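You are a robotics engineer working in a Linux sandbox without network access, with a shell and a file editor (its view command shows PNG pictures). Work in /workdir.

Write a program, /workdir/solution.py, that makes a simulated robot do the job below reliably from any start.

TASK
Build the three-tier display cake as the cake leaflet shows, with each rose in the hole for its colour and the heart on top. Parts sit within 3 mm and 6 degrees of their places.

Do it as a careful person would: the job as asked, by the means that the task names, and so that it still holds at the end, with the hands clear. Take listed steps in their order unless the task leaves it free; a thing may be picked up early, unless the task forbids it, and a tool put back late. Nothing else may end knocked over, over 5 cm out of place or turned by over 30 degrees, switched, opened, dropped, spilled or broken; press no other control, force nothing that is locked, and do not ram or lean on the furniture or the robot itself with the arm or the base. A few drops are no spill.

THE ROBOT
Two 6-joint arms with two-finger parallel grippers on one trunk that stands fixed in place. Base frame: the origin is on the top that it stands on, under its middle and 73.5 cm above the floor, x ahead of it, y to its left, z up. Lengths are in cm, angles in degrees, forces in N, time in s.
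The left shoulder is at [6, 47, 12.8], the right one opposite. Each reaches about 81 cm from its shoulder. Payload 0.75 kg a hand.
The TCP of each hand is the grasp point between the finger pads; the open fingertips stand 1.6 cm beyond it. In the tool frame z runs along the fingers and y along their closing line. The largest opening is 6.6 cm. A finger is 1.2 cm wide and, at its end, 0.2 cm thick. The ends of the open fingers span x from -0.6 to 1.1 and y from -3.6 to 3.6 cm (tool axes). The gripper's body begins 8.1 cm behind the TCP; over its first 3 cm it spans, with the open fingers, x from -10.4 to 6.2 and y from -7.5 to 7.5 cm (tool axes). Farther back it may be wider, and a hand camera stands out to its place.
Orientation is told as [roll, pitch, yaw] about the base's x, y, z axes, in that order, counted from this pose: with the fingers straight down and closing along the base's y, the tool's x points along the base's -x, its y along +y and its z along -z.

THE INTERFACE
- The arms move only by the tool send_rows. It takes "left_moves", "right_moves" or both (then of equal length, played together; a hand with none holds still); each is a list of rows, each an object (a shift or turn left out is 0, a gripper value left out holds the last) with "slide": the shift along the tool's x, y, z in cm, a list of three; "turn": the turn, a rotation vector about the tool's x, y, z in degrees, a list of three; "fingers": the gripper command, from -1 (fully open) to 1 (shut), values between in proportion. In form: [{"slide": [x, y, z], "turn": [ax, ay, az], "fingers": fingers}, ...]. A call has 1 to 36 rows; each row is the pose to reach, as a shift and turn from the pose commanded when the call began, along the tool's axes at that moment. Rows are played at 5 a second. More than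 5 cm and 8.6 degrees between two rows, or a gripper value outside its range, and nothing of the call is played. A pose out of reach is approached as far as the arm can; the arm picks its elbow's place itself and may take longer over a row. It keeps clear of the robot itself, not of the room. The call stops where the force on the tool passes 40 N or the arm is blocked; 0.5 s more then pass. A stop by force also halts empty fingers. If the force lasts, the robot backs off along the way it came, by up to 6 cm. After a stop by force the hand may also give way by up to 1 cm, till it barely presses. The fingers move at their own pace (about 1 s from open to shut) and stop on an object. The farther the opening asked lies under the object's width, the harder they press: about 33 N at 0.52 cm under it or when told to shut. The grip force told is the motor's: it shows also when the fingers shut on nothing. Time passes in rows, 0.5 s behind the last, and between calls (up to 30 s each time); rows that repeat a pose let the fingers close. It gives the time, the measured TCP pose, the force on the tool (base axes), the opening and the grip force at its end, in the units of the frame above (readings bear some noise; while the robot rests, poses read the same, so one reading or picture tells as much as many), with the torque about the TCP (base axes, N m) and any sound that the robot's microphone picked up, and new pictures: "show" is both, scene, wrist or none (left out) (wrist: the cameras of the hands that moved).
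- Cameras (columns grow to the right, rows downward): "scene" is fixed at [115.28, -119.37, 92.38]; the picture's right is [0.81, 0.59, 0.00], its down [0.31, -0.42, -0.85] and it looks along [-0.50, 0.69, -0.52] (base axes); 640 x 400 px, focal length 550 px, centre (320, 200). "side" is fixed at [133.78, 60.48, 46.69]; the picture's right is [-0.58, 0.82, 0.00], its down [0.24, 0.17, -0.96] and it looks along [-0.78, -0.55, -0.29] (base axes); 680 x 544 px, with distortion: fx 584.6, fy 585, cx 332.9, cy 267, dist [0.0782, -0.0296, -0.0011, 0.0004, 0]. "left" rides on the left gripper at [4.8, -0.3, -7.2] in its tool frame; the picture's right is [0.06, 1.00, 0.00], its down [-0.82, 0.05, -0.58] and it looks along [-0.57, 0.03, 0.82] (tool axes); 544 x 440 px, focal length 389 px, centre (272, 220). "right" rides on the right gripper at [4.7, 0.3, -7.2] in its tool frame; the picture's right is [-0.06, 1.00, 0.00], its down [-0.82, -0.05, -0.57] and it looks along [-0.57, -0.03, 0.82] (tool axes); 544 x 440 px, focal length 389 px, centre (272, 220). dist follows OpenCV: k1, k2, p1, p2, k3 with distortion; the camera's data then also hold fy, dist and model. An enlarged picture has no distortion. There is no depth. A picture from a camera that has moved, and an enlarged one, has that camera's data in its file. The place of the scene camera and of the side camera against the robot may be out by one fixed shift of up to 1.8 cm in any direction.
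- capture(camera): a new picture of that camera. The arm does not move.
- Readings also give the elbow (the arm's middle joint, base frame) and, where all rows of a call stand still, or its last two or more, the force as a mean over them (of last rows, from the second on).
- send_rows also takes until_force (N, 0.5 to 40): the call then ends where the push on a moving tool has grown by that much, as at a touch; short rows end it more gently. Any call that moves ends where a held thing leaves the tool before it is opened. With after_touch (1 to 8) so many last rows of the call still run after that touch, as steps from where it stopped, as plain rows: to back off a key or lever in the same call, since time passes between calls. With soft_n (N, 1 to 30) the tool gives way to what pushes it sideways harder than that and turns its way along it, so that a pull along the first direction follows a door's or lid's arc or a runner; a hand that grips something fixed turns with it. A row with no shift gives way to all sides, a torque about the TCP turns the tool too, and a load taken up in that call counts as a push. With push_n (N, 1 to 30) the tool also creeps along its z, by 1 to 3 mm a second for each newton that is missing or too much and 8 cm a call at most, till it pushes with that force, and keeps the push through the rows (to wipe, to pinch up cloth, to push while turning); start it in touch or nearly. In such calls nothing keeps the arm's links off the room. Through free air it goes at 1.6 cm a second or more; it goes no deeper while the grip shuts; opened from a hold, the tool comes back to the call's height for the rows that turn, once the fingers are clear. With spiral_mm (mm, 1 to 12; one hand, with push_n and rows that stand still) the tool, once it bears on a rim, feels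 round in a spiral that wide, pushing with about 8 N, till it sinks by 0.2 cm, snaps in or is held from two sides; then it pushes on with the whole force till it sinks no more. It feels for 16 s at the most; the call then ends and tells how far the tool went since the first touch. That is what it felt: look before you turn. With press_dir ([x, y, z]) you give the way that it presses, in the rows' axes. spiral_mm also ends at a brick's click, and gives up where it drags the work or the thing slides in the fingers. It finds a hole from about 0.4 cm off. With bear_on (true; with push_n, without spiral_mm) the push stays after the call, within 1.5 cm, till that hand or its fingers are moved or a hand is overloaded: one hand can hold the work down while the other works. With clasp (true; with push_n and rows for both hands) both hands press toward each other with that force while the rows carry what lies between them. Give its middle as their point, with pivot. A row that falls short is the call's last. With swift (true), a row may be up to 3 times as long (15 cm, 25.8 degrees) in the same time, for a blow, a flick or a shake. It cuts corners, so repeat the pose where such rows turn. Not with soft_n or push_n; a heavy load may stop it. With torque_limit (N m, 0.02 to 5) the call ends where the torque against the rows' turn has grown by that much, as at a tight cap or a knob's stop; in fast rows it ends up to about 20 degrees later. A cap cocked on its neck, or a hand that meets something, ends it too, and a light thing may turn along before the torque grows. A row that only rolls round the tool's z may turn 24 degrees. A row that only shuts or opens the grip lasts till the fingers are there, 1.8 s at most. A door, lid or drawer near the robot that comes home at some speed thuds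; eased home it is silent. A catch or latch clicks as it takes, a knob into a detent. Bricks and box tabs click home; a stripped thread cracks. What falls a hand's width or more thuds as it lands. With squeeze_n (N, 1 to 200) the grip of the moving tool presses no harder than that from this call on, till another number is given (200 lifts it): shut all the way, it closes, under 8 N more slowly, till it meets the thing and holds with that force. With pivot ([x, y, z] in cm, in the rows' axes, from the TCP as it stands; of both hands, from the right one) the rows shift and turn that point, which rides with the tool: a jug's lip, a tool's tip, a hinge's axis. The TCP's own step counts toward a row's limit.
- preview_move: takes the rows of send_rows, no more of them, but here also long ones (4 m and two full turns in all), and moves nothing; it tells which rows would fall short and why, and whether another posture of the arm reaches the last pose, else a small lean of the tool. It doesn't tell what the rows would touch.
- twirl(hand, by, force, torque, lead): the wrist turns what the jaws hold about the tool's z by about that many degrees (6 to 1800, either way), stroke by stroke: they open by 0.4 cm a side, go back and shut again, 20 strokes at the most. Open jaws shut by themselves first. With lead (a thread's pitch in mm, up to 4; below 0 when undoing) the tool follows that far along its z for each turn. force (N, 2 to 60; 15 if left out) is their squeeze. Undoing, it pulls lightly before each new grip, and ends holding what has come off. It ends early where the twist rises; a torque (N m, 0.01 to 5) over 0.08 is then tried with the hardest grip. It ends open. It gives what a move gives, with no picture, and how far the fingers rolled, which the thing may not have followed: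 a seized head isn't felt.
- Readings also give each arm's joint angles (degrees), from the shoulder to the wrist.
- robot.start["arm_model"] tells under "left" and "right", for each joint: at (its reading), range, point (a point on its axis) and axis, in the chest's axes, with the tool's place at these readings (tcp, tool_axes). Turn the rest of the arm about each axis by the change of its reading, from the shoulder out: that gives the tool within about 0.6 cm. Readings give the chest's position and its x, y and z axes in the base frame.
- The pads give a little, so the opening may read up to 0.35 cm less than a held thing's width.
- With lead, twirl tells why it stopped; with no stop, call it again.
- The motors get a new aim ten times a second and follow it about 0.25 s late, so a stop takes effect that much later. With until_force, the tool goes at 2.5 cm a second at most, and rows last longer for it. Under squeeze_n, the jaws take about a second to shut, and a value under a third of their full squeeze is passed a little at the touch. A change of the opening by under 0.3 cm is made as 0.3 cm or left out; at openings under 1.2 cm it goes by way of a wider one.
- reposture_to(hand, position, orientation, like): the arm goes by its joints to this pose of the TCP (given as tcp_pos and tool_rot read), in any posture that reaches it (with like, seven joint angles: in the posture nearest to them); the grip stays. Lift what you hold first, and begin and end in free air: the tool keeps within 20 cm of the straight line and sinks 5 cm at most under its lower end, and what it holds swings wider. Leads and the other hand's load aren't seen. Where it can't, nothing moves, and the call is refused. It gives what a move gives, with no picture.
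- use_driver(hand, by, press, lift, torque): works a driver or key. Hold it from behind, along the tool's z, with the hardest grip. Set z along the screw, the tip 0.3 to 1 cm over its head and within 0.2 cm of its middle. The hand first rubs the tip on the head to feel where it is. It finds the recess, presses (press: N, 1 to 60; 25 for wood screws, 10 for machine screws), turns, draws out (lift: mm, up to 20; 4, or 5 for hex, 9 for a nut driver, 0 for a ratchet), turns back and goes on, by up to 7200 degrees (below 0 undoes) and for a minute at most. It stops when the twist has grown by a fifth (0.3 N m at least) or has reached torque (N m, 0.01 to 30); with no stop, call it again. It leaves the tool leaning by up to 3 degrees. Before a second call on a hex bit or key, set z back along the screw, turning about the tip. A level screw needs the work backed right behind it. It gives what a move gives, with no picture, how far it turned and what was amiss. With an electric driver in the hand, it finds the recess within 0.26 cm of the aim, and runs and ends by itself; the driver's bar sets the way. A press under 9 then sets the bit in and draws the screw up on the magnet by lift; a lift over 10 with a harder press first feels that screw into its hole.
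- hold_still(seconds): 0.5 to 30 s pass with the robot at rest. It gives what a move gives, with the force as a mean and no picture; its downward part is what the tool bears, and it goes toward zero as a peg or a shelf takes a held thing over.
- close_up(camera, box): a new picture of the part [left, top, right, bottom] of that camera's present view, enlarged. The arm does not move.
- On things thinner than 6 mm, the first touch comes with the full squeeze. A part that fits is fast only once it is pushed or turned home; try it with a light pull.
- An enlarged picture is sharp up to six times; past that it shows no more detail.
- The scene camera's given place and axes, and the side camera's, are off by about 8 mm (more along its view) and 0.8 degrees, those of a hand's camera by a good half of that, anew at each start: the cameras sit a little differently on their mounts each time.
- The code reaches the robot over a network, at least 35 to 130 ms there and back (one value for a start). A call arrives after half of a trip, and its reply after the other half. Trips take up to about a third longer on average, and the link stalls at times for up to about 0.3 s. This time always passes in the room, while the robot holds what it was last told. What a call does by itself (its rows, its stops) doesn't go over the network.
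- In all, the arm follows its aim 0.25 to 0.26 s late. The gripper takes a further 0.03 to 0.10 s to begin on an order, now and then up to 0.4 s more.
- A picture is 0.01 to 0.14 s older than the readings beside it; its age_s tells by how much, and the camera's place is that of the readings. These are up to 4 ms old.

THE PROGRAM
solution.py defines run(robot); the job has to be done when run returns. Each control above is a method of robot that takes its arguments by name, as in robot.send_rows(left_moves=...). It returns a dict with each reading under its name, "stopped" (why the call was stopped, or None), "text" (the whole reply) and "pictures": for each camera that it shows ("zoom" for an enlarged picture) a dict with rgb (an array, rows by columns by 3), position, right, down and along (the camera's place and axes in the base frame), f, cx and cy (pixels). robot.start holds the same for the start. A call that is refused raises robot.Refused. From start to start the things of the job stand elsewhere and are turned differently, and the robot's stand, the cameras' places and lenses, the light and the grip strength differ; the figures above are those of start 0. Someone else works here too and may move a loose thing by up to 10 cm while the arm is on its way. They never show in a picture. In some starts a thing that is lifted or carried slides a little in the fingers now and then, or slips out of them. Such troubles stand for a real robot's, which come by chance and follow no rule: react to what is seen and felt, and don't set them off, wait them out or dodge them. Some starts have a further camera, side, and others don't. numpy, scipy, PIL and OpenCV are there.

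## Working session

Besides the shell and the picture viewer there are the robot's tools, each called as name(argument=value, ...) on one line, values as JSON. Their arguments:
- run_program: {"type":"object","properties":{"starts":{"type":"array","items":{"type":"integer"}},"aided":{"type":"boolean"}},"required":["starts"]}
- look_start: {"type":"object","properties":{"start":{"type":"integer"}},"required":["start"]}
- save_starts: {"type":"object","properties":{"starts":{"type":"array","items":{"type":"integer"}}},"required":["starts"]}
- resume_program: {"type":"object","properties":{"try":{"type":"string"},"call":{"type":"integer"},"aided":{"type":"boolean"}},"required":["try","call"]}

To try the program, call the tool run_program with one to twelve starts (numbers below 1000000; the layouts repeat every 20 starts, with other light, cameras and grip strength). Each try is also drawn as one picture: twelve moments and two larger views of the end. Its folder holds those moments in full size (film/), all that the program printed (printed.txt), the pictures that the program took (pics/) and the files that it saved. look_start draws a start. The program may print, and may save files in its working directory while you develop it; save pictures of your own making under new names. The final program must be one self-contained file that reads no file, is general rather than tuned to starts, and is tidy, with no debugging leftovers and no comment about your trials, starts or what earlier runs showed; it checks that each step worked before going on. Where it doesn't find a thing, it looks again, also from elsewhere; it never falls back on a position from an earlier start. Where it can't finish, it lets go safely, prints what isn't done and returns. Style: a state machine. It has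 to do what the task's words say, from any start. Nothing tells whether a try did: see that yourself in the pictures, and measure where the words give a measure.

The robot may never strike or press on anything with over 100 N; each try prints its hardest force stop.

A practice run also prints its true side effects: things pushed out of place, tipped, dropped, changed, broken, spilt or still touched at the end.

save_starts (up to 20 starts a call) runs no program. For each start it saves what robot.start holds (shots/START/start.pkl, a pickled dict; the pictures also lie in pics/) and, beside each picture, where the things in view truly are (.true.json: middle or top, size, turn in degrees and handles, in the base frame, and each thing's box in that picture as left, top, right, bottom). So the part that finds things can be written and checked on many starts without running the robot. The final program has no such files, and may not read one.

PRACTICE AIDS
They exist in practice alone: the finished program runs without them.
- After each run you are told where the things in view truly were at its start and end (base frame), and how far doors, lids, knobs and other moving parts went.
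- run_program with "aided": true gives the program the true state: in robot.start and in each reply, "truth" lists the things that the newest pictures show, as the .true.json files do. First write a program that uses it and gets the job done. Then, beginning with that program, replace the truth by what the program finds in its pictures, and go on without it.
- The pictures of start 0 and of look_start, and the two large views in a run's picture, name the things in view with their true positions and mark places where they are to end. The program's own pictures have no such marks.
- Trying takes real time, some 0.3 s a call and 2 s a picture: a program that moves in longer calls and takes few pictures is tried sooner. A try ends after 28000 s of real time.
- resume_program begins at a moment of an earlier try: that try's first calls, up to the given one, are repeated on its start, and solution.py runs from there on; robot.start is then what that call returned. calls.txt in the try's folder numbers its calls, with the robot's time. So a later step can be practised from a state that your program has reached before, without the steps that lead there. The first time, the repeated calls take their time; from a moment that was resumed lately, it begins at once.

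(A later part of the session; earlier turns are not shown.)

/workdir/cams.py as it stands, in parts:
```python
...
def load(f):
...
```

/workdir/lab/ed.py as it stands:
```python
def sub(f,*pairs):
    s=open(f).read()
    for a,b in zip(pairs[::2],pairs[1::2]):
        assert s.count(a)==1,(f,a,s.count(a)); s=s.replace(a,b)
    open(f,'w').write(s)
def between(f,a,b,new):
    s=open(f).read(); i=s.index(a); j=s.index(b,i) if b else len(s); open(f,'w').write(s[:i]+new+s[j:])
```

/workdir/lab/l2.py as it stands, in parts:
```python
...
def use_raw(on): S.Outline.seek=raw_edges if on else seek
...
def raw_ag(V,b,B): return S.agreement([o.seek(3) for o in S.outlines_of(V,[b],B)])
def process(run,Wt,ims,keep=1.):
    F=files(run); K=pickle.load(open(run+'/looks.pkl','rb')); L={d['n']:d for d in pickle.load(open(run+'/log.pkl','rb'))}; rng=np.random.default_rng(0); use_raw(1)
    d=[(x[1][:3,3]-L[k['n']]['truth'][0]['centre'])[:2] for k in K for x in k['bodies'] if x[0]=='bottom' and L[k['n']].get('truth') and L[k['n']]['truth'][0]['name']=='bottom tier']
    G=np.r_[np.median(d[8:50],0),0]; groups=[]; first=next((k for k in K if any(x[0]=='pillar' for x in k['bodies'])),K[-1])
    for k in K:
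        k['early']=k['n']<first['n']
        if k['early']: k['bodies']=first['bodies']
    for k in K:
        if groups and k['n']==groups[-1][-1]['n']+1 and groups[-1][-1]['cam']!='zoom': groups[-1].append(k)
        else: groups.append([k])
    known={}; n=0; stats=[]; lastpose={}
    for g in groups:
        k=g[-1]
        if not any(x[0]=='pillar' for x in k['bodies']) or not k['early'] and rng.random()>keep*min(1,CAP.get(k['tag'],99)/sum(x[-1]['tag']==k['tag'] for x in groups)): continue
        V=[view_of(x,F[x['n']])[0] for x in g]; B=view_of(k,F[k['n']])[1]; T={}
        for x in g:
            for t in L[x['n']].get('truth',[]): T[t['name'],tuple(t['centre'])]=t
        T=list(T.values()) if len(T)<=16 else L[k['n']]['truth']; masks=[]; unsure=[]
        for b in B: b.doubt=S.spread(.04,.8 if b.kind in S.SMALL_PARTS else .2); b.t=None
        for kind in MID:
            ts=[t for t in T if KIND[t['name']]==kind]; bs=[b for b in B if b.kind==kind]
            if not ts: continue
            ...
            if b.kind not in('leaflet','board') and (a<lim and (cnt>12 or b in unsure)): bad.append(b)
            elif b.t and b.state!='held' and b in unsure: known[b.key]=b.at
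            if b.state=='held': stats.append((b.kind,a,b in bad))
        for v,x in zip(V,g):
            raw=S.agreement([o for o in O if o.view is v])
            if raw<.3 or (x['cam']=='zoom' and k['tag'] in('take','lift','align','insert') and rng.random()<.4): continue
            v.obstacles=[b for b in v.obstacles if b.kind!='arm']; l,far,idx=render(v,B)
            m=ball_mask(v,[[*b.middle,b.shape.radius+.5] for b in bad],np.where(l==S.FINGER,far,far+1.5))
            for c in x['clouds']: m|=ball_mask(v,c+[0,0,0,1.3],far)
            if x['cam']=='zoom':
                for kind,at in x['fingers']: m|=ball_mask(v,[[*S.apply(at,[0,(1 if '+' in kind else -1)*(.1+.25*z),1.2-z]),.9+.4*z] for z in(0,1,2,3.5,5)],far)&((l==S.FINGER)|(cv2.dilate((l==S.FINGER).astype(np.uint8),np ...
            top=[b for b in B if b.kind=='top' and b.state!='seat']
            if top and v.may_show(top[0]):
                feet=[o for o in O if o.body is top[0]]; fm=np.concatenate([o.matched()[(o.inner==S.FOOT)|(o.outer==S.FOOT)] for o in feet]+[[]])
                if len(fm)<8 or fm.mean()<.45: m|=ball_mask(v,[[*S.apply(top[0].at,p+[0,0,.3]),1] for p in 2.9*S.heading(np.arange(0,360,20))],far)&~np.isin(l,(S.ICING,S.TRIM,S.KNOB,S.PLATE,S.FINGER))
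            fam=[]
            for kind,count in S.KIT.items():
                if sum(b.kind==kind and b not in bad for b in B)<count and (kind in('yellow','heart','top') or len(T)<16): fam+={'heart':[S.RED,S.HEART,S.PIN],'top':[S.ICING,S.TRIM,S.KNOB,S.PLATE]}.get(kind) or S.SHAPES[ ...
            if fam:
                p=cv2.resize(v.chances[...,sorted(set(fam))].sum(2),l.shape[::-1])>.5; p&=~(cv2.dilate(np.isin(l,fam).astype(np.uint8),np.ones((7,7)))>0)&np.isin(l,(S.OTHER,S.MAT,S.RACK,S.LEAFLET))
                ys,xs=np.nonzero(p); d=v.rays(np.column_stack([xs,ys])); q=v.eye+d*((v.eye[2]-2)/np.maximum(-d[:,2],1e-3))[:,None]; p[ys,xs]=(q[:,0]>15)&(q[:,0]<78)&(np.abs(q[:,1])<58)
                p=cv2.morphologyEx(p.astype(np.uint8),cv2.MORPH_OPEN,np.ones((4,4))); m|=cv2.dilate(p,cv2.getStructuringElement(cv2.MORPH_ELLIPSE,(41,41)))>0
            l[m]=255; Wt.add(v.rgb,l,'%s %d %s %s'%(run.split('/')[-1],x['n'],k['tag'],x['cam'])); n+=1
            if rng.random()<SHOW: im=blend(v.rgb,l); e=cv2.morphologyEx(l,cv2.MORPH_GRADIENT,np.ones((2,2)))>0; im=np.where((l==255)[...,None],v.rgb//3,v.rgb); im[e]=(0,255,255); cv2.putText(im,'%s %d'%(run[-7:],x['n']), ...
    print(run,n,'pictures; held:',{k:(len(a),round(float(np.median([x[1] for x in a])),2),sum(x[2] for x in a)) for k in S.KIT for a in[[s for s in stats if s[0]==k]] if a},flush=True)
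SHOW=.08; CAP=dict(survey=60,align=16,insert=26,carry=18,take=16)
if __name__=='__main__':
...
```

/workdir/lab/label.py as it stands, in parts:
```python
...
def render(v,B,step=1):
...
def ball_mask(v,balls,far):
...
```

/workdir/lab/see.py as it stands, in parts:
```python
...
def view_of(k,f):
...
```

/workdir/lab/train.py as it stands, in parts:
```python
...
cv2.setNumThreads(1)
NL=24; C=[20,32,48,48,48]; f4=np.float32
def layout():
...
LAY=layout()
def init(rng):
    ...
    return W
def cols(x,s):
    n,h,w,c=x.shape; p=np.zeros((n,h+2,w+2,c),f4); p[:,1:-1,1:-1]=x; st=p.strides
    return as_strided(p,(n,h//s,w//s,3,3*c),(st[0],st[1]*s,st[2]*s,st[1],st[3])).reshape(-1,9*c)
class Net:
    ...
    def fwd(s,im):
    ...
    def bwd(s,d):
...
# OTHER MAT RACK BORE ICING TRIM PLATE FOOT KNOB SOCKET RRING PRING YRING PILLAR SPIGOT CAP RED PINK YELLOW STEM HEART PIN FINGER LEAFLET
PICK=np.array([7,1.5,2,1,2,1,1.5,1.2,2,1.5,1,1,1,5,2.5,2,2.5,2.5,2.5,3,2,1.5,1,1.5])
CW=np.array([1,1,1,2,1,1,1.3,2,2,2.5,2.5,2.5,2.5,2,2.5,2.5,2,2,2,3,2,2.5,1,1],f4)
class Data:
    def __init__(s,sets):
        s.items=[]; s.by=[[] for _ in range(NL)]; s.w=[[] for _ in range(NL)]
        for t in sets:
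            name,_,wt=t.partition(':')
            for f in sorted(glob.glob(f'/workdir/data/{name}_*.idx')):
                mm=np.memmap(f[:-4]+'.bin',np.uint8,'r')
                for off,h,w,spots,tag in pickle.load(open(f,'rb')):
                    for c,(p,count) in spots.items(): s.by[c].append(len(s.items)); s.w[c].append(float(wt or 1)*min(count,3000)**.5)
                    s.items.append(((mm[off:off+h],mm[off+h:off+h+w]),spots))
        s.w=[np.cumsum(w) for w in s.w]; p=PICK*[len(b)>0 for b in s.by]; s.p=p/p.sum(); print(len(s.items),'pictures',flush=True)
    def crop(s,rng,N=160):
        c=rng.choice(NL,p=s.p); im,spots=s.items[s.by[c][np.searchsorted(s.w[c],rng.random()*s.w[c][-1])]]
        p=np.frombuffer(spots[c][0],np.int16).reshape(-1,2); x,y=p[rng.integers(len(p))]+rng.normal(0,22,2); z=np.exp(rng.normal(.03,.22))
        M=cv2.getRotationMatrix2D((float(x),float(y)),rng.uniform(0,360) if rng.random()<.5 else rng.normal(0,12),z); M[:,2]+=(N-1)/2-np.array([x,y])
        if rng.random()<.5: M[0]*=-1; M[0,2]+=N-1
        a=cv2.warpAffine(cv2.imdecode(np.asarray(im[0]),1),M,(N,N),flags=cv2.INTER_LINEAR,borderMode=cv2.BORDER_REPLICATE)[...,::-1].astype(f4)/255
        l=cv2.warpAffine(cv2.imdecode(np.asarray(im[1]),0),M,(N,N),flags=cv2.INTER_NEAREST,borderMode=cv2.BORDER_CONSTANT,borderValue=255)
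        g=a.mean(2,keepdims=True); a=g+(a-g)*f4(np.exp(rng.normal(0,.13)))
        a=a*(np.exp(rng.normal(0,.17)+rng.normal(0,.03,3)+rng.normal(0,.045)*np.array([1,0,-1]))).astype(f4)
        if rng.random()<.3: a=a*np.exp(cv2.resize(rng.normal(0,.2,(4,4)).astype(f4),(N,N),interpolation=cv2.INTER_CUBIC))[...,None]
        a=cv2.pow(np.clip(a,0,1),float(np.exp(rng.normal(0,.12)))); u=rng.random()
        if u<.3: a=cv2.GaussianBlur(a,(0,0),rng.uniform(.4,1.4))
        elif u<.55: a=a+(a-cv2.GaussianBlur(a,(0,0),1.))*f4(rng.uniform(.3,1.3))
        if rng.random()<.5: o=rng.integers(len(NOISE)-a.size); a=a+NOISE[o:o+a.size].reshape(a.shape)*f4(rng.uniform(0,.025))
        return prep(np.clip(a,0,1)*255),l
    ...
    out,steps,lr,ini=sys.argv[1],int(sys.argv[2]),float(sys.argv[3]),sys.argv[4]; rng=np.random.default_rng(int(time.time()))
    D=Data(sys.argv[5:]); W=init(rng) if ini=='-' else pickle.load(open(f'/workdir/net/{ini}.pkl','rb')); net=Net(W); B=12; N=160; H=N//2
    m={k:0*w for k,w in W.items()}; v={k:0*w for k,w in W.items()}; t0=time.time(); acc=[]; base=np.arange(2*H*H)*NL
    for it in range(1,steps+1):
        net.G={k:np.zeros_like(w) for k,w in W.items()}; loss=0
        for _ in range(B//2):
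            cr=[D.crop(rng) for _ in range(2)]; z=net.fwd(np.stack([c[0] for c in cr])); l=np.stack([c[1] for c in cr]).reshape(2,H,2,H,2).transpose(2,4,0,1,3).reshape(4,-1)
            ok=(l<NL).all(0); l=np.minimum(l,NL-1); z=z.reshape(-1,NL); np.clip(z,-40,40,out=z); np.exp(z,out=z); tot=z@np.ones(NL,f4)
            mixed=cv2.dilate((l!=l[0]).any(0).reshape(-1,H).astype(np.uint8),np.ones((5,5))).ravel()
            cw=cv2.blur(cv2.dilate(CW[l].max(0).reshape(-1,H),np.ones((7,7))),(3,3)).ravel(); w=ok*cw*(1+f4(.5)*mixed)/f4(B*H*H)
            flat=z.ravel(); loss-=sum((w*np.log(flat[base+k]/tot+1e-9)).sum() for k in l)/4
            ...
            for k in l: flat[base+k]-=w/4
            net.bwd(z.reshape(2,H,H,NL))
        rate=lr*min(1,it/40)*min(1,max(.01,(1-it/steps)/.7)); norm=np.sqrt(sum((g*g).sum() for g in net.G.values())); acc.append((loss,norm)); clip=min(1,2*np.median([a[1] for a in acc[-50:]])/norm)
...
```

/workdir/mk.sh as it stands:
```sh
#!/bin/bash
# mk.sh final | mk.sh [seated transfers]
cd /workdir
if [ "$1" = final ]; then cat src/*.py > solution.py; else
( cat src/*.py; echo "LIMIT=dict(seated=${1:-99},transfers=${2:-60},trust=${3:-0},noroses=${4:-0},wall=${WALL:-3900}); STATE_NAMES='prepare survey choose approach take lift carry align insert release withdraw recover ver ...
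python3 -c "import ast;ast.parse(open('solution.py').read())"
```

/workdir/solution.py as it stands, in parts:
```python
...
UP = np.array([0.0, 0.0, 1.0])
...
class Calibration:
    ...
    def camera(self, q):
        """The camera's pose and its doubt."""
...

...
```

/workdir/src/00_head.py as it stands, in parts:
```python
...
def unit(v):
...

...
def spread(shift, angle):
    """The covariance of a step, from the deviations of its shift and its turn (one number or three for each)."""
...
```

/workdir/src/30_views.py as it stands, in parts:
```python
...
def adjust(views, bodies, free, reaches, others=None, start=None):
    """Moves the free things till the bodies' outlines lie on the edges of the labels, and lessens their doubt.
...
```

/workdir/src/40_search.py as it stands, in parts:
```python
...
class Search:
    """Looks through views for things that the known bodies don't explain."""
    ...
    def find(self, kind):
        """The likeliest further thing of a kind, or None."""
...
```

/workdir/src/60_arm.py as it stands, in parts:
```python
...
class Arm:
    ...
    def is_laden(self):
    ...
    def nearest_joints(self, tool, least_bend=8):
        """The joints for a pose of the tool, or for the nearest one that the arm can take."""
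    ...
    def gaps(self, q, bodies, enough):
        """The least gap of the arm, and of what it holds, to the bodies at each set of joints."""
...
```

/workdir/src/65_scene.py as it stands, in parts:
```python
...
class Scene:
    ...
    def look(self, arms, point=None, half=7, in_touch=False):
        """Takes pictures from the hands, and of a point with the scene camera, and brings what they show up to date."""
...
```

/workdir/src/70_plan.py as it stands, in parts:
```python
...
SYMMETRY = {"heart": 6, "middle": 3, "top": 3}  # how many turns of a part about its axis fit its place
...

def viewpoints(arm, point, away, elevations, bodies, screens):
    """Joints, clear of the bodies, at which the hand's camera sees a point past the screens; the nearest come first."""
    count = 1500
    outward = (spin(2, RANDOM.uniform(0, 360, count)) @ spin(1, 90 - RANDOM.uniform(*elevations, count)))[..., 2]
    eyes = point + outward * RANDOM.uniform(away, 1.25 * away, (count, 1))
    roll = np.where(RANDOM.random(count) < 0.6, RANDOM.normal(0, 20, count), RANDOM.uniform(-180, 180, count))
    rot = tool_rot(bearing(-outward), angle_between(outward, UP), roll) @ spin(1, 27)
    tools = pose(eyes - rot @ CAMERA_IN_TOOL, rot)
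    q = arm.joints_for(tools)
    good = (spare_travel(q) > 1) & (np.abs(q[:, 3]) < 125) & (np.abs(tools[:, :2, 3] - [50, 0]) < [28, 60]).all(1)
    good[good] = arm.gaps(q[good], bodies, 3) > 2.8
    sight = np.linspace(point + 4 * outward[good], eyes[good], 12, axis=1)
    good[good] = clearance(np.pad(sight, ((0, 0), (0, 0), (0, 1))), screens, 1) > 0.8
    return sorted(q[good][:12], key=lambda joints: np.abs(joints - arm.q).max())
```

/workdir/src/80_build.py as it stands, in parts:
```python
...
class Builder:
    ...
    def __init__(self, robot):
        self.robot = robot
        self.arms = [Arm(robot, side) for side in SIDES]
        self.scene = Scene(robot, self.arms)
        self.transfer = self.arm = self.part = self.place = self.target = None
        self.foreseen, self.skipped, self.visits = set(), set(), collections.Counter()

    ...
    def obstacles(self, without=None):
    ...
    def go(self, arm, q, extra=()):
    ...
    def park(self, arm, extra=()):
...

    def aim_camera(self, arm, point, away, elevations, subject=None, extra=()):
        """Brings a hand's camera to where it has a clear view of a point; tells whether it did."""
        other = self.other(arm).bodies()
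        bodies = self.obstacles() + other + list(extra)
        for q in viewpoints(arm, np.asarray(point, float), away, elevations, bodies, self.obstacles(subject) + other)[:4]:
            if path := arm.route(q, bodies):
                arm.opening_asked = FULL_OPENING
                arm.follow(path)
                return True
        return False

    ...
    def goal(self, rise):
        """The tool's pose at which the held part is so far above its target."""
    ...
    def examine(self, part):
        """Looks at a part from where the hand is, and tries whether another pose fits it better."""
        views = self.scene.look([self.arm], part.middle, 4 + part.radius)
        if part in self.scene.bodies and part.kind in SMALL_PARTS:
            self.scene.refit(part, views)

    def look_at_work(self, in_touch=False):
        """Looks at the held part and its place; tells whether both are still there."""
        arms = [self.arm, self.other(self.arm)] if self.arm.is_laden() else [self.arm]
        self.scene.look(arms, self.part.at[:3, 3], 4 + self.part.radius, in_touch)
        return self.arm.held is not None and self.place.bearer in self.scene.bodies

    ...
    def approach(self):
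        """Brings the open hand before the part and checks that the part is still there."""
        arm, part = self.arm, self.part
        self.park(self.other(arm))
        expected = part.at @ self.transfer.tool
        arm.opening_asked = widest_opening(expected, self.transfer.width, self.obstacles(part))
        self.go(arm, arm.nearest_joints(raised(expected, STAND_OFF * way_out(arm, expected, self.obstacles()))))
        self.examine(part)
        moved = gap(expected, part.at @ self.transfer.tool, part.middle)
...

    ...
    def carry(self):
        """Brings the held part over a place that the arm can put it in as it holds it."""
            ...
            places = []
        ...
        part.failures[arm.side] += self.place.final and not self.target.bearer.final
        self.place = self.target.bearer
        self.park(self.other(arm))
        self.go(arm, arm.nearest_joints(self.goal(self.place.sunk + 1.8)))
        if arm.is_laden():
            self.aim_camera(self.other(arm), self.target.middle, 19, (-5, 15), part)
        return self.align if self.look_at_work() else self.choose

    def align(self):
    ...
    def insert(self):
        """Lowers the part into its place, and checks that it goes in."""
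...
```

View /workdir/v/b.png

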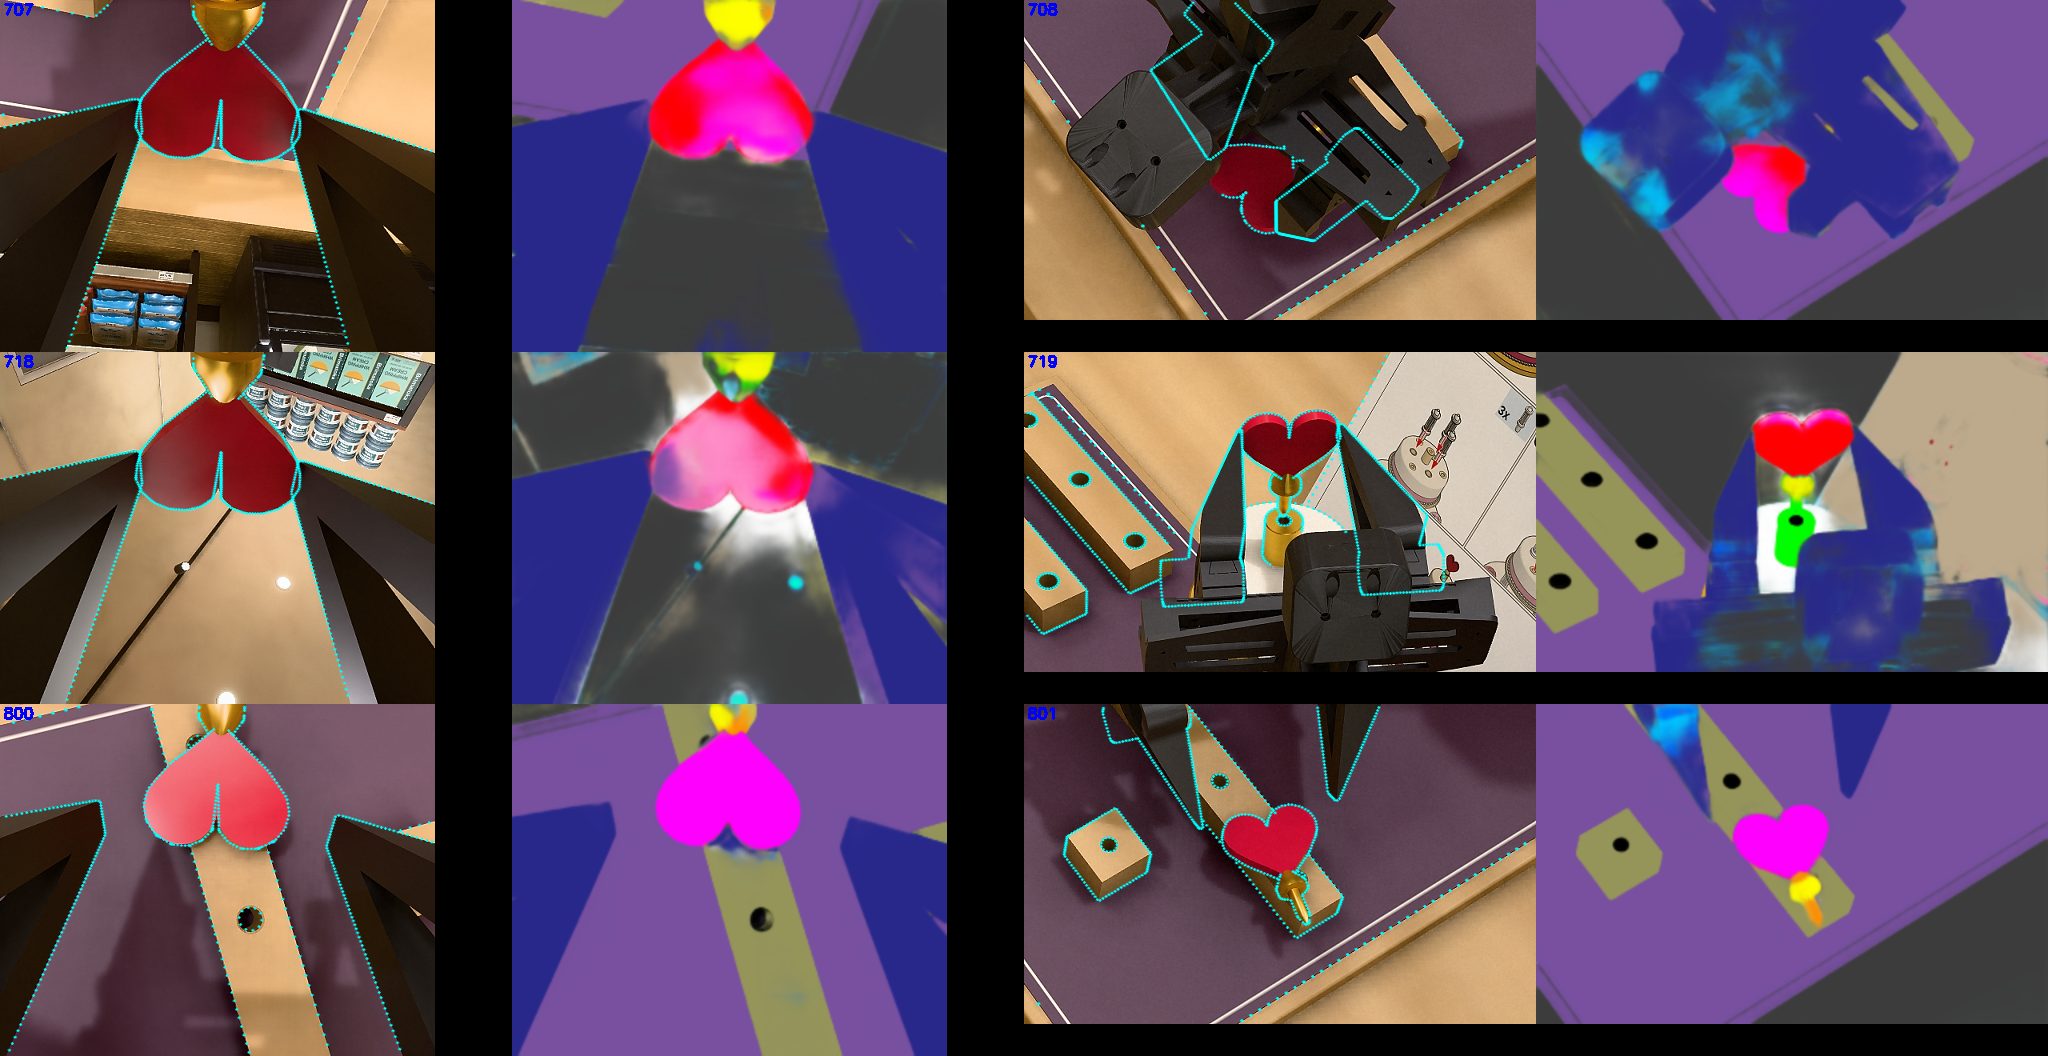

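View /workdir/v/a.png

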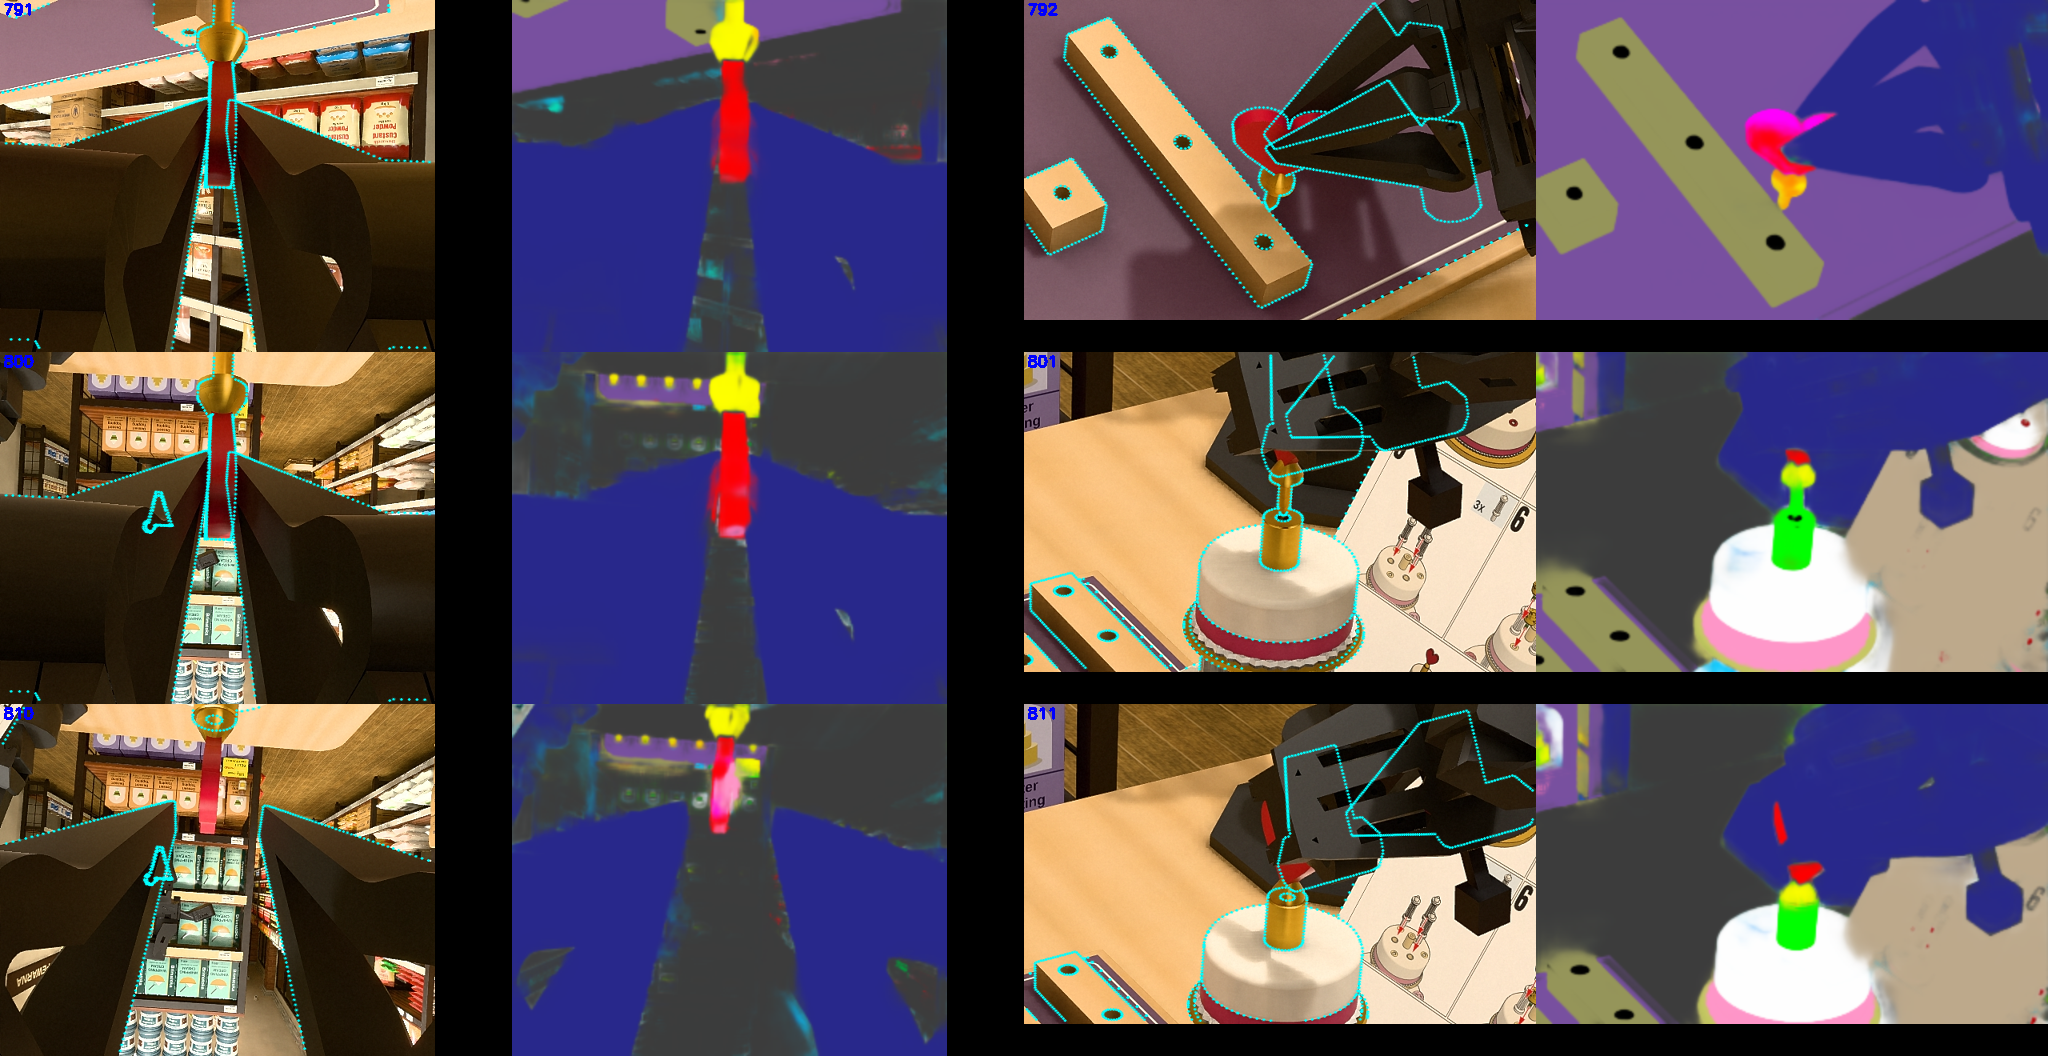

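```bash
cd /workdir && pkill -f l2.py; rm -f data/d19*; cat > /tmp/e3.py <<'EOF'
import sys; sys.path.insert(0,'lab')
from ed import *
sub('lab/l2.py',
'''    for k in K:
        if groups and''','''    fill_in(run,K,F)
    for k in K:
        if groups and''',
'''def process(run''','''def fill_in(run,K,F):
    """gives looks that lack the heart its likeliest pose"""
    has=[(k['n'],x) for k in K for x in k['bodies'] if x[0]=='heart']
    if not has:
        V=[]
        for k in [k for k in K if k['tag']=='survey'][:32]:
            v,B=view_of(k,F[k['n']]); c=v.chances; l=render(v,B)[0][::2,::2]
            for a,b in((S.RED,S.HEART),(S.YELLOW,S.PIN)):
                m=cv2.dilate((l==a).astype(np.uint8),np.ones((7,7)))==0; c[m,b]+=c[m,a]; c[m,a]=0
            V.append(v)
        use_raw(0); s=S.Search(V,B); H=[h for h in(s.find('heart') for _ in range(3)) if h]; use_raw(1)
        for h in H: h.doubt=S.spread(.3,8); S.adjust(V,[h],[h],(6,4,3),B); h.a=raw_ag(V,h,B)
        print('hearts',[(h.middle,h.axis,round(h.a,2)) for h in H])
        if H: has=[(0,('heart',max(H,key=lambda h:h.a).at,0,''))]
    for k in K:
        if has and not any(x[0]=='heart' for x in k['bodies']):
            later=[x for n,x in has if n>k['n']]; k['bodies']=k['bodies']+[later[0] if later else has[-1][1]]; k['guess']=1
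def arm_like(rgb):
    R,G,B=np.moveaxis(cv2.GaussianBlur(rgb.astype(np.float32),(0,0),1.2),2,0)
    m=((R<135)&(R-G<.2*R+3)&(B<G+3)&(G<R+5)).astype(np.uint8)
    return cv2.erode(cv2.morphologyEx(cv2.morphologyEx(m,cv2.MORPH_CLOSE,np.ones((3,3))),cv2.MORPH_OPEN,np.ones((15,15))),np.ones((5,5)))>0
def process(run''',
'''            for c in x['clouds']: m|=ball_mask(v,c+[0,0,0,1.3],far)
''','''            cloud=np.zeros_like(m)
            for c in x['clouds']: cloud|=ball_mask(v,c+[0,0,0,1.3],far)
            m|=cloud
''',
'''            l[m]=255; Wt''','''            arm=cloud&arm_like(v.rgb)&~np.isin(l,(S.PILLAR,S.SPIGOT,S.CAP,S.ICING)); l[m]=255; l[arm]=S.FINGER; Wt''',
'''if sum(b.kind==kind and b not in bad for b in B)<count and''','''if sum(b.kind==kind and b not in bad and not(kind=='heart' and k.get('guess')) for b in B)<count and''',
'''rng.random()>keep*min(1,''','''not any(x[0]=='heart' and x[3] for x in k['bodies']) and rng.random()>keep*min(1,''',
"CAP=dict(survey=60,align=16,insert=26,carry=18,take=16)","CAP=dict(survey=60,align=16,insert=26,carry=16,take=14)")
sub('lab/train.py',
"C=[20,32,48,48,48]","C=[20,36,64,80,96]",
"def cols(x,s):",'''def widen(old,rng):
    W=init(rng)
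    for n,(k,a,b) in LAY.items():
        o=old[n]; b0=o.shape[1]; a0=(len(o)-1)//(k*k); w=W[n][:-1].reshape(k*k,a,b); w*=min(o[:-1].std()/w.std(),1.5)*.5; w[:,a0:,:b0]*=.02
        w[:,:a0,:b0]=o[:-1].reshape(k*k,a0,b0); W[n][-1,:b0]=o[-1]
    return W
def cols(x,s):''',
"s.items.append(((mm[off:off+h],mm[off+h:off+h+w]),spots))","key=tag.split()[0],tag.split()[-1]; s.like.setdefault(key,[]).append(len(s.items)); s.items.append(((mm[off:off+h],mm[off+h:off+h+w]),spots,key))",
"s.items=[]; s.by","s.like={}; s.items=[]; s.by",
"pickle.load(open(f'/workdir/net/{ini}.pkl','rb')); net=Net(W); B=12; N=160; H=N//2","widen(pickle.load(open(f'/workdir/net/{ini}.pkl','rb')),rng); net=Net(W)",
"; base=np.arange(2*H*H)*NL","",
"""        for _ in range(B//2):
            cr=[D.crop(rng) for _ in range(2)]; z=net.fwd(np.stack([c[0] for c in cr])); l=np.stack([c[1] for c in cr]).reshape(2,H,2,H,2)""",
"""        for n,N in((1,256),(2,160),(2,160),(2,160),(3,128),(3,128)):
            H=N//2; base=np.arange(n*H*H)*NL; cr=[D.crop(rng,N) for _ in range(n)]; z=net.fwd(np.stack([c[0] for c in cr])); l=np.stack([c[1] for c in cr]).reshape(n,H,2,H,2)""",
"/f4(B*H*H)","/f4(12*80*80)","net.bwd(z.reshape(2,H,H,NL))","net.bwd(z.reshape(n,H,H,NL))",
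"3,2,1.5,1,1.5])\nCW","3,3,3,1,1.2])\nCW")
between('lab/train.py','    def crop(s,rng,N=160):','        g=a.mean(2,keepdims=True)','''    def cut(s,rng,N,i,c):
        im,spots,_=s.items[i]; p=np.frombuffer(spots[c][0],np.int16).reshape(-1,2); x,y=p[rng.integers(len(p))]+rng.normal(0,N/8,2); z=np.exp(rng.normal(0,.22))
        M=cv2.getRotationMatrix2D((float(x),float(y)),rng.uniform(0,360) if rng.random()<.5 else rng.normal(0,12),z); M[:,2]+=(N-1)/2-np.array([x,y])
        if rng.random()<.5: M[0]*=-1; M[0,2]+=N-1
        a=cv2.warpAffine(cv2.imdecode(np.asarray(im[0]),1),M,(N,N),flags=cv2.INTER_LINEAR,borderMode=cv2.BORDER_REPLICATE)[...,::-1].astype(f4)/255
        return a,cv2.warpAffine(cv2.imdecode(np.asarray(im[1]),0),M,(N,N),flags=cv2.INTER_NEAREST,borderMode=cv2.BORDER_CONSTANT,borderValue=255)
    def crop(s,rng,N=160):
        c=rng.choice(NL,p=s.p); i=s.by[c][np.searchsorted(s.w[c],rng.random()*s.w[c][-1])]; a,l=s.cut(rng,N,i,c)
        if 13<=c<=21 and rng.random()<PASTE:
            j=rng.choice(s.like[s.items[i][2]]); ks=[k for k in(0,0,0,1,2,4,6,23) if k in s.items[j][1]]
            if ks:
                b,k=s.cut(rng,N,j,rng.choice(ks)); m=(l>=13)&(l<=(22 if rng.random()<.7 else 21)); al=cv2.GaussianBlur(m.astype(f4),(0,0),.6)[...,None]**1.5
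                sh=cv2.GaussianBlur(np.roll(m,rng.integers(-14,15,2),(0,1)).astype(f4),(0,0),rng.uniform(1,5))[...,None]
                a=a*al+b*(1-al)*(1-f4(rng.uniform(0,.5))*sh); l=np.where(m,l,k)
''')
sub('lab/train.py',"NL=24;","PASTE=float(os.environ.get('PASTE',.3)); NL=24;")
EOF
python3 /tmp/e3.py; (nohup python3 lab/l2.py d19a 019_start120 019_start127 019_start121 019_start130 show=.01 > /tmp/l2a.log 2>&1 &) ; (nohup python3 lab/l2.py d19b 019_start124 019_start126 019_start139 show=.012 > /tmp/l2b.log 2>&1 &) ; sleep 100; cat /tmp/l2a.log /tmp/l2b.log; cd lab; python3 - <<'EOF'
import train,numpy as np,cv2
D=train.Data(['d18?']); rng=np.random.default_rng(1); train.PASTE=.8
ims=[((D.crop(rng)[0]*64+128).clip(0,255)).astype(np.uint8) for _ in range(32)]
cv2.imwrite('/workdir/v/a.png',np.vstack([np.hstack(ims[i:i+8]) for i in range(0,32,8)])[...,::-1])
EOF
```

```text
1381 pictures
```

View /workdir/v/a.png

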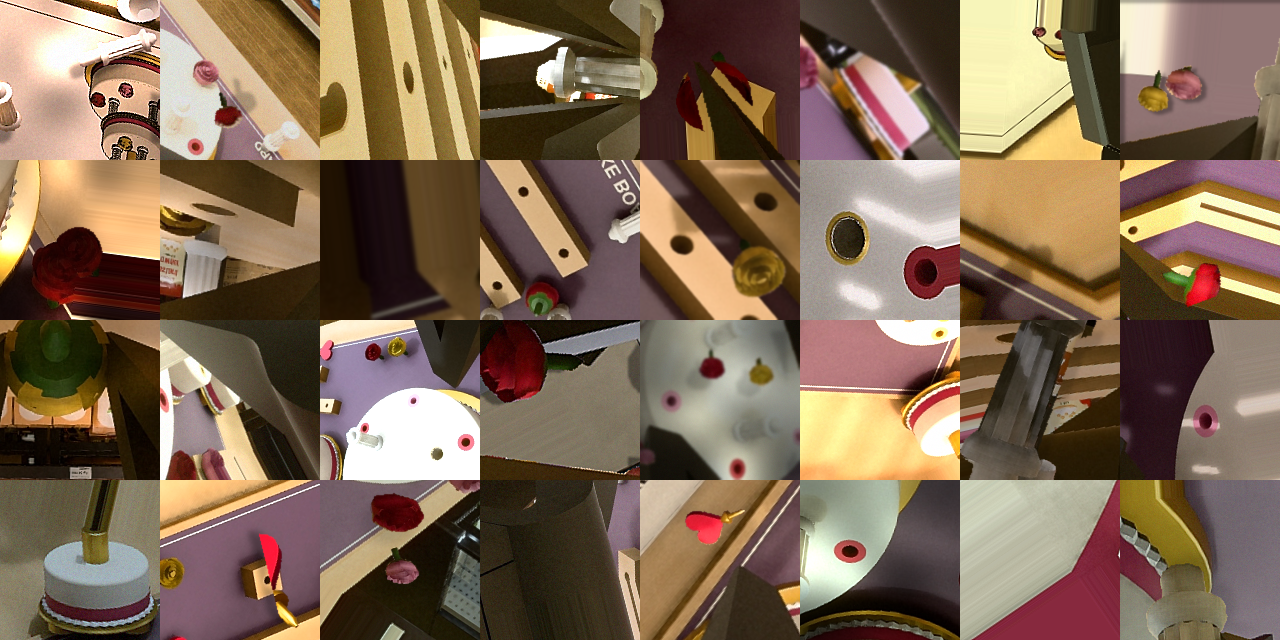

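```bash
cd /workdir && sed -n '/^\[44 t72.*approach/,/^\[74 /p' runs/019_start120/trace.txt | cut -c1-170; echo; sed -n '/^\[115 t192.*approach/,/^\[175 /p' runs/019_start139/trace.txt | cut -c1-170 | head -36; cat /tmp/l2a.log /tmp/l2b.log
```

```text
[44 t72 cpu31] approach red [60.97 24.98  3.08] axis [ 0.03  0.01 -1.  ] tool z [-0.41 -0.46 -0.79] y [-0.74  0.68 -0.01] -> [54.29 16.67  2.54] safety 0.73 w 2.6
   look [47, 48] l fit 0.43 hand 0.54/0.3 | part a 0.72 d[ 0.08  0.   -0.01] 0
[48 t85 cpu31] take
   look [50, 51] l fit 0.67 hand 0.13/0.2 | part a 0.66 d[-0.06  0.01  0.02] 1
[57 t99 cpu32] lift
   look [59, 60] l fit 0.73 hand 0.09/0.2 | part a 0.63 d[ 0.07 -0.04 -0.02] 0 | in hand [-0.11 -0.01  0.   -0.38  1.01 -0.26] w 2.45
[60 t101 cpu32] choose
[60 t101 cpu32] carry
   look [63, 64] l fit 0.43 hand 0.10/0.1 | part a 0.48 d[-0.05 -0.02  0.12] 1 | to target [0.08 0.04 2.26] tilt 0.9
[64 t110 cpu33] align
   look [66, 67] l fit 0.35 hand 0.07/0.2 | part a 0.39 d[ 0.01 -0.03  0.03] 1 | to target [0.09 0.02 0.55] tilt 0.3
[67 t112 cpu33] insert
   look [69, 70] l fit 0.33 hand 0.11/0.4 | part a 0.35 d[-0.04  0.12  0.02] 1 | to target [0.05 0.13 0.24] tilt 0.5
[70 t114 cpu33] release
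[71 t117 cpu33] withdraw
The red rose is not where it was.
   look [73, 74] l fit 0.39 hand 0.09/0.3
[74 t119 cpu35] choose

[115 t192 cpu45] approach pillar [ 37.63 -17.97   4.49] axis [-0. -0.  1.] tool z [ 0.21  0.74 -0.64] y [-0.96  0.28  0.  ] -> [46.56  2.81  5.22] safety 2.00 w 1.8
   look [119, 120] r fit 0.57 hand 0.06/0.2 | part a 0.91 d[-0.03 -0.02 -0.01] 0
[120 t205 cpu46] take
   look [122, 123] r fit 0.61 hand 0.03/0.1 | part a 0.89 d[-0.01  0.   -0.  ] 0
[125 t213 cpu47] lift
   look [127, 128] r fit 0.61 hand 0.06/0.2 | part a 0.74 d[ 0.03  0.03 -0.  ] 1 | in hand [ 0.01 -0.02 -0.09 -0.64 -0.35  0.72] w 1.40
[128 t215 cpu47] choose
[128 t215 cpu47] carry
   look [130, 131] r fit 0.70 hand 0.10/0.1 | part a 0.82 d[ 0.1  -0.07 -0.01] 0 | to target [-0.04 -0.04  3.52] tilt 0.6
[131 t220 cpu48] align
   look [140, 141] r fit 0.69 hand 0.04/0.1 | part a 0.80 d[-0.    0.01 -0.01] 0 | to target [-0.02  0.1   2.13] tilt 0.9
   look [147, 148] r fit 0.68 hand 0.04/0.2 | part a 0.78 d[ 0.  0. -0.] 0 | to target [0.03 0.02 2.11] tilt 1.4
[148 t238 cpu49] insert
   MISSED 149 [ 0.28  0.27  0.71  0.75 -0.54 -0.08] q [ 46.09  29.6   84.34  44.08  24.83 -60.77] err [-0.03 -0.05 -0.88  0.13  0.02  0.01] extra [ 0.09  0.02 -0.41 -0.05
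   MISSED 150 [ 0.22  0.09  0.8   0.95 -0.35 -0.45] q [ 46.01  29.6   84.06  43.25  25.64 -60.36] err [-0.09 -0.48 -0.27  0.53 -0.24 -0.01] extra [ 0.08 -0.22 -0.4   0.22
   look [151, 152] r fit 0.65 hand 0.06/0.1 | part a 0.81 d[ 0.01 -0.02 -0.  ] 1 | to target [0.25 0.14 1.8 ] tilt 1.0
The pillar doesn't go in.
[153 t244 cpu49] carry
   look [155, 156] r fit 0.69 hand 0.05/0.1 | part a 0.75 d[0.01 0.01 0.  ] 0 | to target [ 0.22 -0.01  3.76] tilt 0.3
[156 t246 cpu50] align
   look [160, 161] r fit 0.66 hand 0.05/0.2 | part a 0.77 d[ 0.01 -0.02  0.  ] 0 | to target [0.05 0.01 2.06] tilt 0.8
[161 t250 cpu51] insert
   MISSED 162 [ 0.14  0.09  0.79  0.77 -0.49 -0.11] q [ 45.55  30.43  81.96  41.96  29.17 -60.83] err [-0.07 -0.51 -0.25  0.41 -0.07 -0.25] extra [-0.   -0.17 -0.08  0.21
   MISSED 163 [ 0.35  0.27  0.79  1.04 -0.74 -0.47] q [ 45.56  30.26  83.2   45.27  26.65 -61.78] err [ 0.01 -0.17 -0.66  0.52 -0.56 -0.16] extra [-0.   -0.17 -0.41  0.46
   look [164, 165] r fit 0.64 hand 0.05/0.1 | part a 0.79 d[-0.01 -0.02  0.01] 1 | to target [0.4  0.33 1.8 ] tilt 0.3
The pillar doesn't go in.
[166 t257 cpu51] carry
   look [168, 169] r fit 0.66 hand 0.04/0.1 | part a 0.79 d[-0.   -0.02  0.  ] 0 | to target [0.17 0.05 3.43] tilt 0.5
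[169 t258 cpu52] align
   look [178, 179] r fit 0.66 hand 0.03/0.1 | part a 0.77 d[-0.01  0.01  0.  ] 1 | to target [-0.06  0.03  2.09] tilt 1.4
[179 t269 cpu52] insert
   look [182, 183] r fit 0.64 hand 0.07/0.1 | part a 0.77 d[0.01 0.01 0.01] 1 | to target [0.04 0.01 1.03] tilt 0.9
   look [185, 186] r fit 0.54 hand 0.07/0.2 | part a 0.75 d[-0.05 -0.07  0.  ] 1 | to target [-0.08 -0.05  0.05] tilt 2.9
[186 t275 cpu53] release
[187 t278 cpu53] withdraw
   look [189, 190] r fit 0.58 hand 0.06/0.1 | part a 0.77 d[ 0.03  0.05 -0.04] 5 | to place [-0.05  0.    0.01] tilt 0.2
```

```bash
cd /workdir && cat > /tmp/e4.py <<'EOF'
import sys; sys.path.insert(0,'lab')
from ed import *
sub('src/80_build.py',
'''    def aim_camera(self, arm, point, away, elevations, subject=None, extra=()):
        """Brings a hand's camera to where it has a clear view of a point; tells whether it did."""
        other = self.other(arm).bodies()
        bodies = self.obstacles() + other + list(extra)
        for q in viewpoints(arm, np.asarray(point, float), away, elevations, bodies, self.obstacles(subject) + other)[:4]:
''','''    def aim_camera(self, arm, point, away, elevations, subject=None, extra=()):
        """Brings a hand's camera to where it sees a point, from another side than the scene camera; tells whether it did."""
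        other, point = self.other(arm).bodies(), np.asarray(point, float)
        bodies, screens = self.obstacles() + other + list(extra), self.obstacles(subject) + other
        for q in viewpoints(arm, point, away, elevations, self.scene.camera.eye, bodies, screens)[:4]:
''',
'''        views = self.scene.look([self.arm], part.middle, 4 + part.radius)''','''        views = self.scene.look(self.watchers, part.middle, 4 + part.radius)''',
'''        arms = [self.arm, self.other(self.arm)] if self.arm.is_laden() else [self.arm]
        self.scene.look(arms, self''','''        self.scene.look(self.watchers, self''',
'''        self.foreseen, self.skipped, self.visits = set(), set(), collections.Counter()''',
'''        self.watchers, self.foreseen, self.skipped, self.visits = [], set(), set(), collections.Counter()''',
'''        arm, part = self.arm, self.part
        self.park(self.other(arm))
        expected''','''        arm, part, self.watchers = self.arm, self.part, [self.arm]
        self.park(self.other(arm))
        expected''',
'''        self.place = self.target.bearer
        self.park(self.other(arm))
        self.go(arm, arm.nearest_joints(self.goal(self.place.sunk + 1.8)))
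        if arm.is_laden():
            self.aim_camera(self.other(arm), self.target.middle, 19, (-5, 15), part)
        return self.align if self.look_at_work() else self.choose
''','''        if self.target.bearer.key != self.place.key or self.watchers == [arm]:
            self.watchers = [arm]
            self.park(self.other(arm))
        self.place = self.target.bearer
        self.go(arm, arm.nearest_joints(self.goal(self.place.sunk + 1.8)))
        return self.watch

    def watch(self):
        """Looks at the part over its place.  Where that is hard to see, or has gone wrong, the other hand looks too."""
        arm, part, place = self.arm, self.part, self.place
        if self.watchers == [arm] and place.sunk and (part.kind in SYMMETRY or part.failures[place.key] > 1):
            away, elevations = (19, (-5, 15)) if arm.is_laden() else (17, (10, 50))
            if self.aim_camera(self.other(arm), place.middle + place.sunk * UP, away, elevations, part):
                self.watchers.append(self.other(arm))
        return self.align if self.look_at_work() else self.choose
''')
sub('src/70_plan.py',
'''def viewpoints(arm, point, away, elevations, bodies, screens):''','''def viewpoints(arm, point, away, elevations, other_eye, bodies, screens):''',
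'''    good[good] = arm.gaps(q[good], bodies, 3) > 2.8''','''    good &= np.abs(outward @ unit(other_eye - point)) < 0.87
    good[good] = arm.gaps(q[good], bodies, 3) > 2.8''')
EOF
python3 /tmp/e4.py; sed -i 's/nudge inspect lower/nudge watch lower/' mk.sh; cd lab; sed -i 's/^why(3.*/if __name__=="__main__": why(3,"pink",[68,-1])/' p4.py; python3 p4.py; cat /tmp/l2a.log /tmp/l2b.log; python3 see.py 019_start127 708 719 raw=1 k=1.5
```

```text
pink [68.   -1.01  3.  ] axis [ 0. -0.  1.] x [ 1.  0. -0.] [('board', [52.9, 2.5, 1.6]), ('bottom', [53.5, 2.1, 4.1])]
  -3.00 left lean 0 tilt 75 spin 330 travel 0.41 q [ -40.   67.   41.  104.   10. -107.] finger bottom -0.85 hand bottom -3.00 z [ 0.84 -0.48 -0.26]
  -3.04 left lean -20 tilt 75 spin 330 travel -0.13 q [ -38.   66.   43.  149.    6. -171.] finger bottom -0.84 hand bottom -3.04 z [ 0.79 -0.56 -0.24]
  -3.20 left lean -20 tilt 62 spin 330 travel -0.24 q [-37.  69.  30. -10.  18. -11.] finger bottom -0.68 hand bottom -3.20 z [ 0.68 -0.58 -0.44]
  -3.20 left lean -20 tilt 62 spin 340 travel -0.52 q [-40.  70.  28.  25.  20. -51.] finger bottom -0.17 hand bottom -3.20 z [ 0.77 -0.45 -0.44]
  -1.04 right lean 20 tilt 56 spin 30 travel 0.37 q [35. 67. 30. 17. 26.  4.] finger bottom -0.13 hand bottom -1.04 z [ 0.62  0.58 -0.53]
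  -1.06 right lean 0 tilt 75 spin 60 travel -0.58 q [ 29.  70.  35.  85.  30. -94.] finger bottom 0.52 hand bottom -1.06 z [ 0.48  0.84 -0.26]
  -1.26 right lean 20 tilt 68 spin 50 travel -0.37 q [ 30.  69.  33.  69.  28. -55.] finger bottom -0.00 hand bottom -1.26 z [ 0.5   0.79 -0.35]
  -1.53 right lean 20 tilt 75 spin 50 travel 0.30 q [ 30.  67.  41.  97.  25. -83.] finger bottom -0.24 hand bottom -1.53 z [ 0.55  0.8  -0.24]
```

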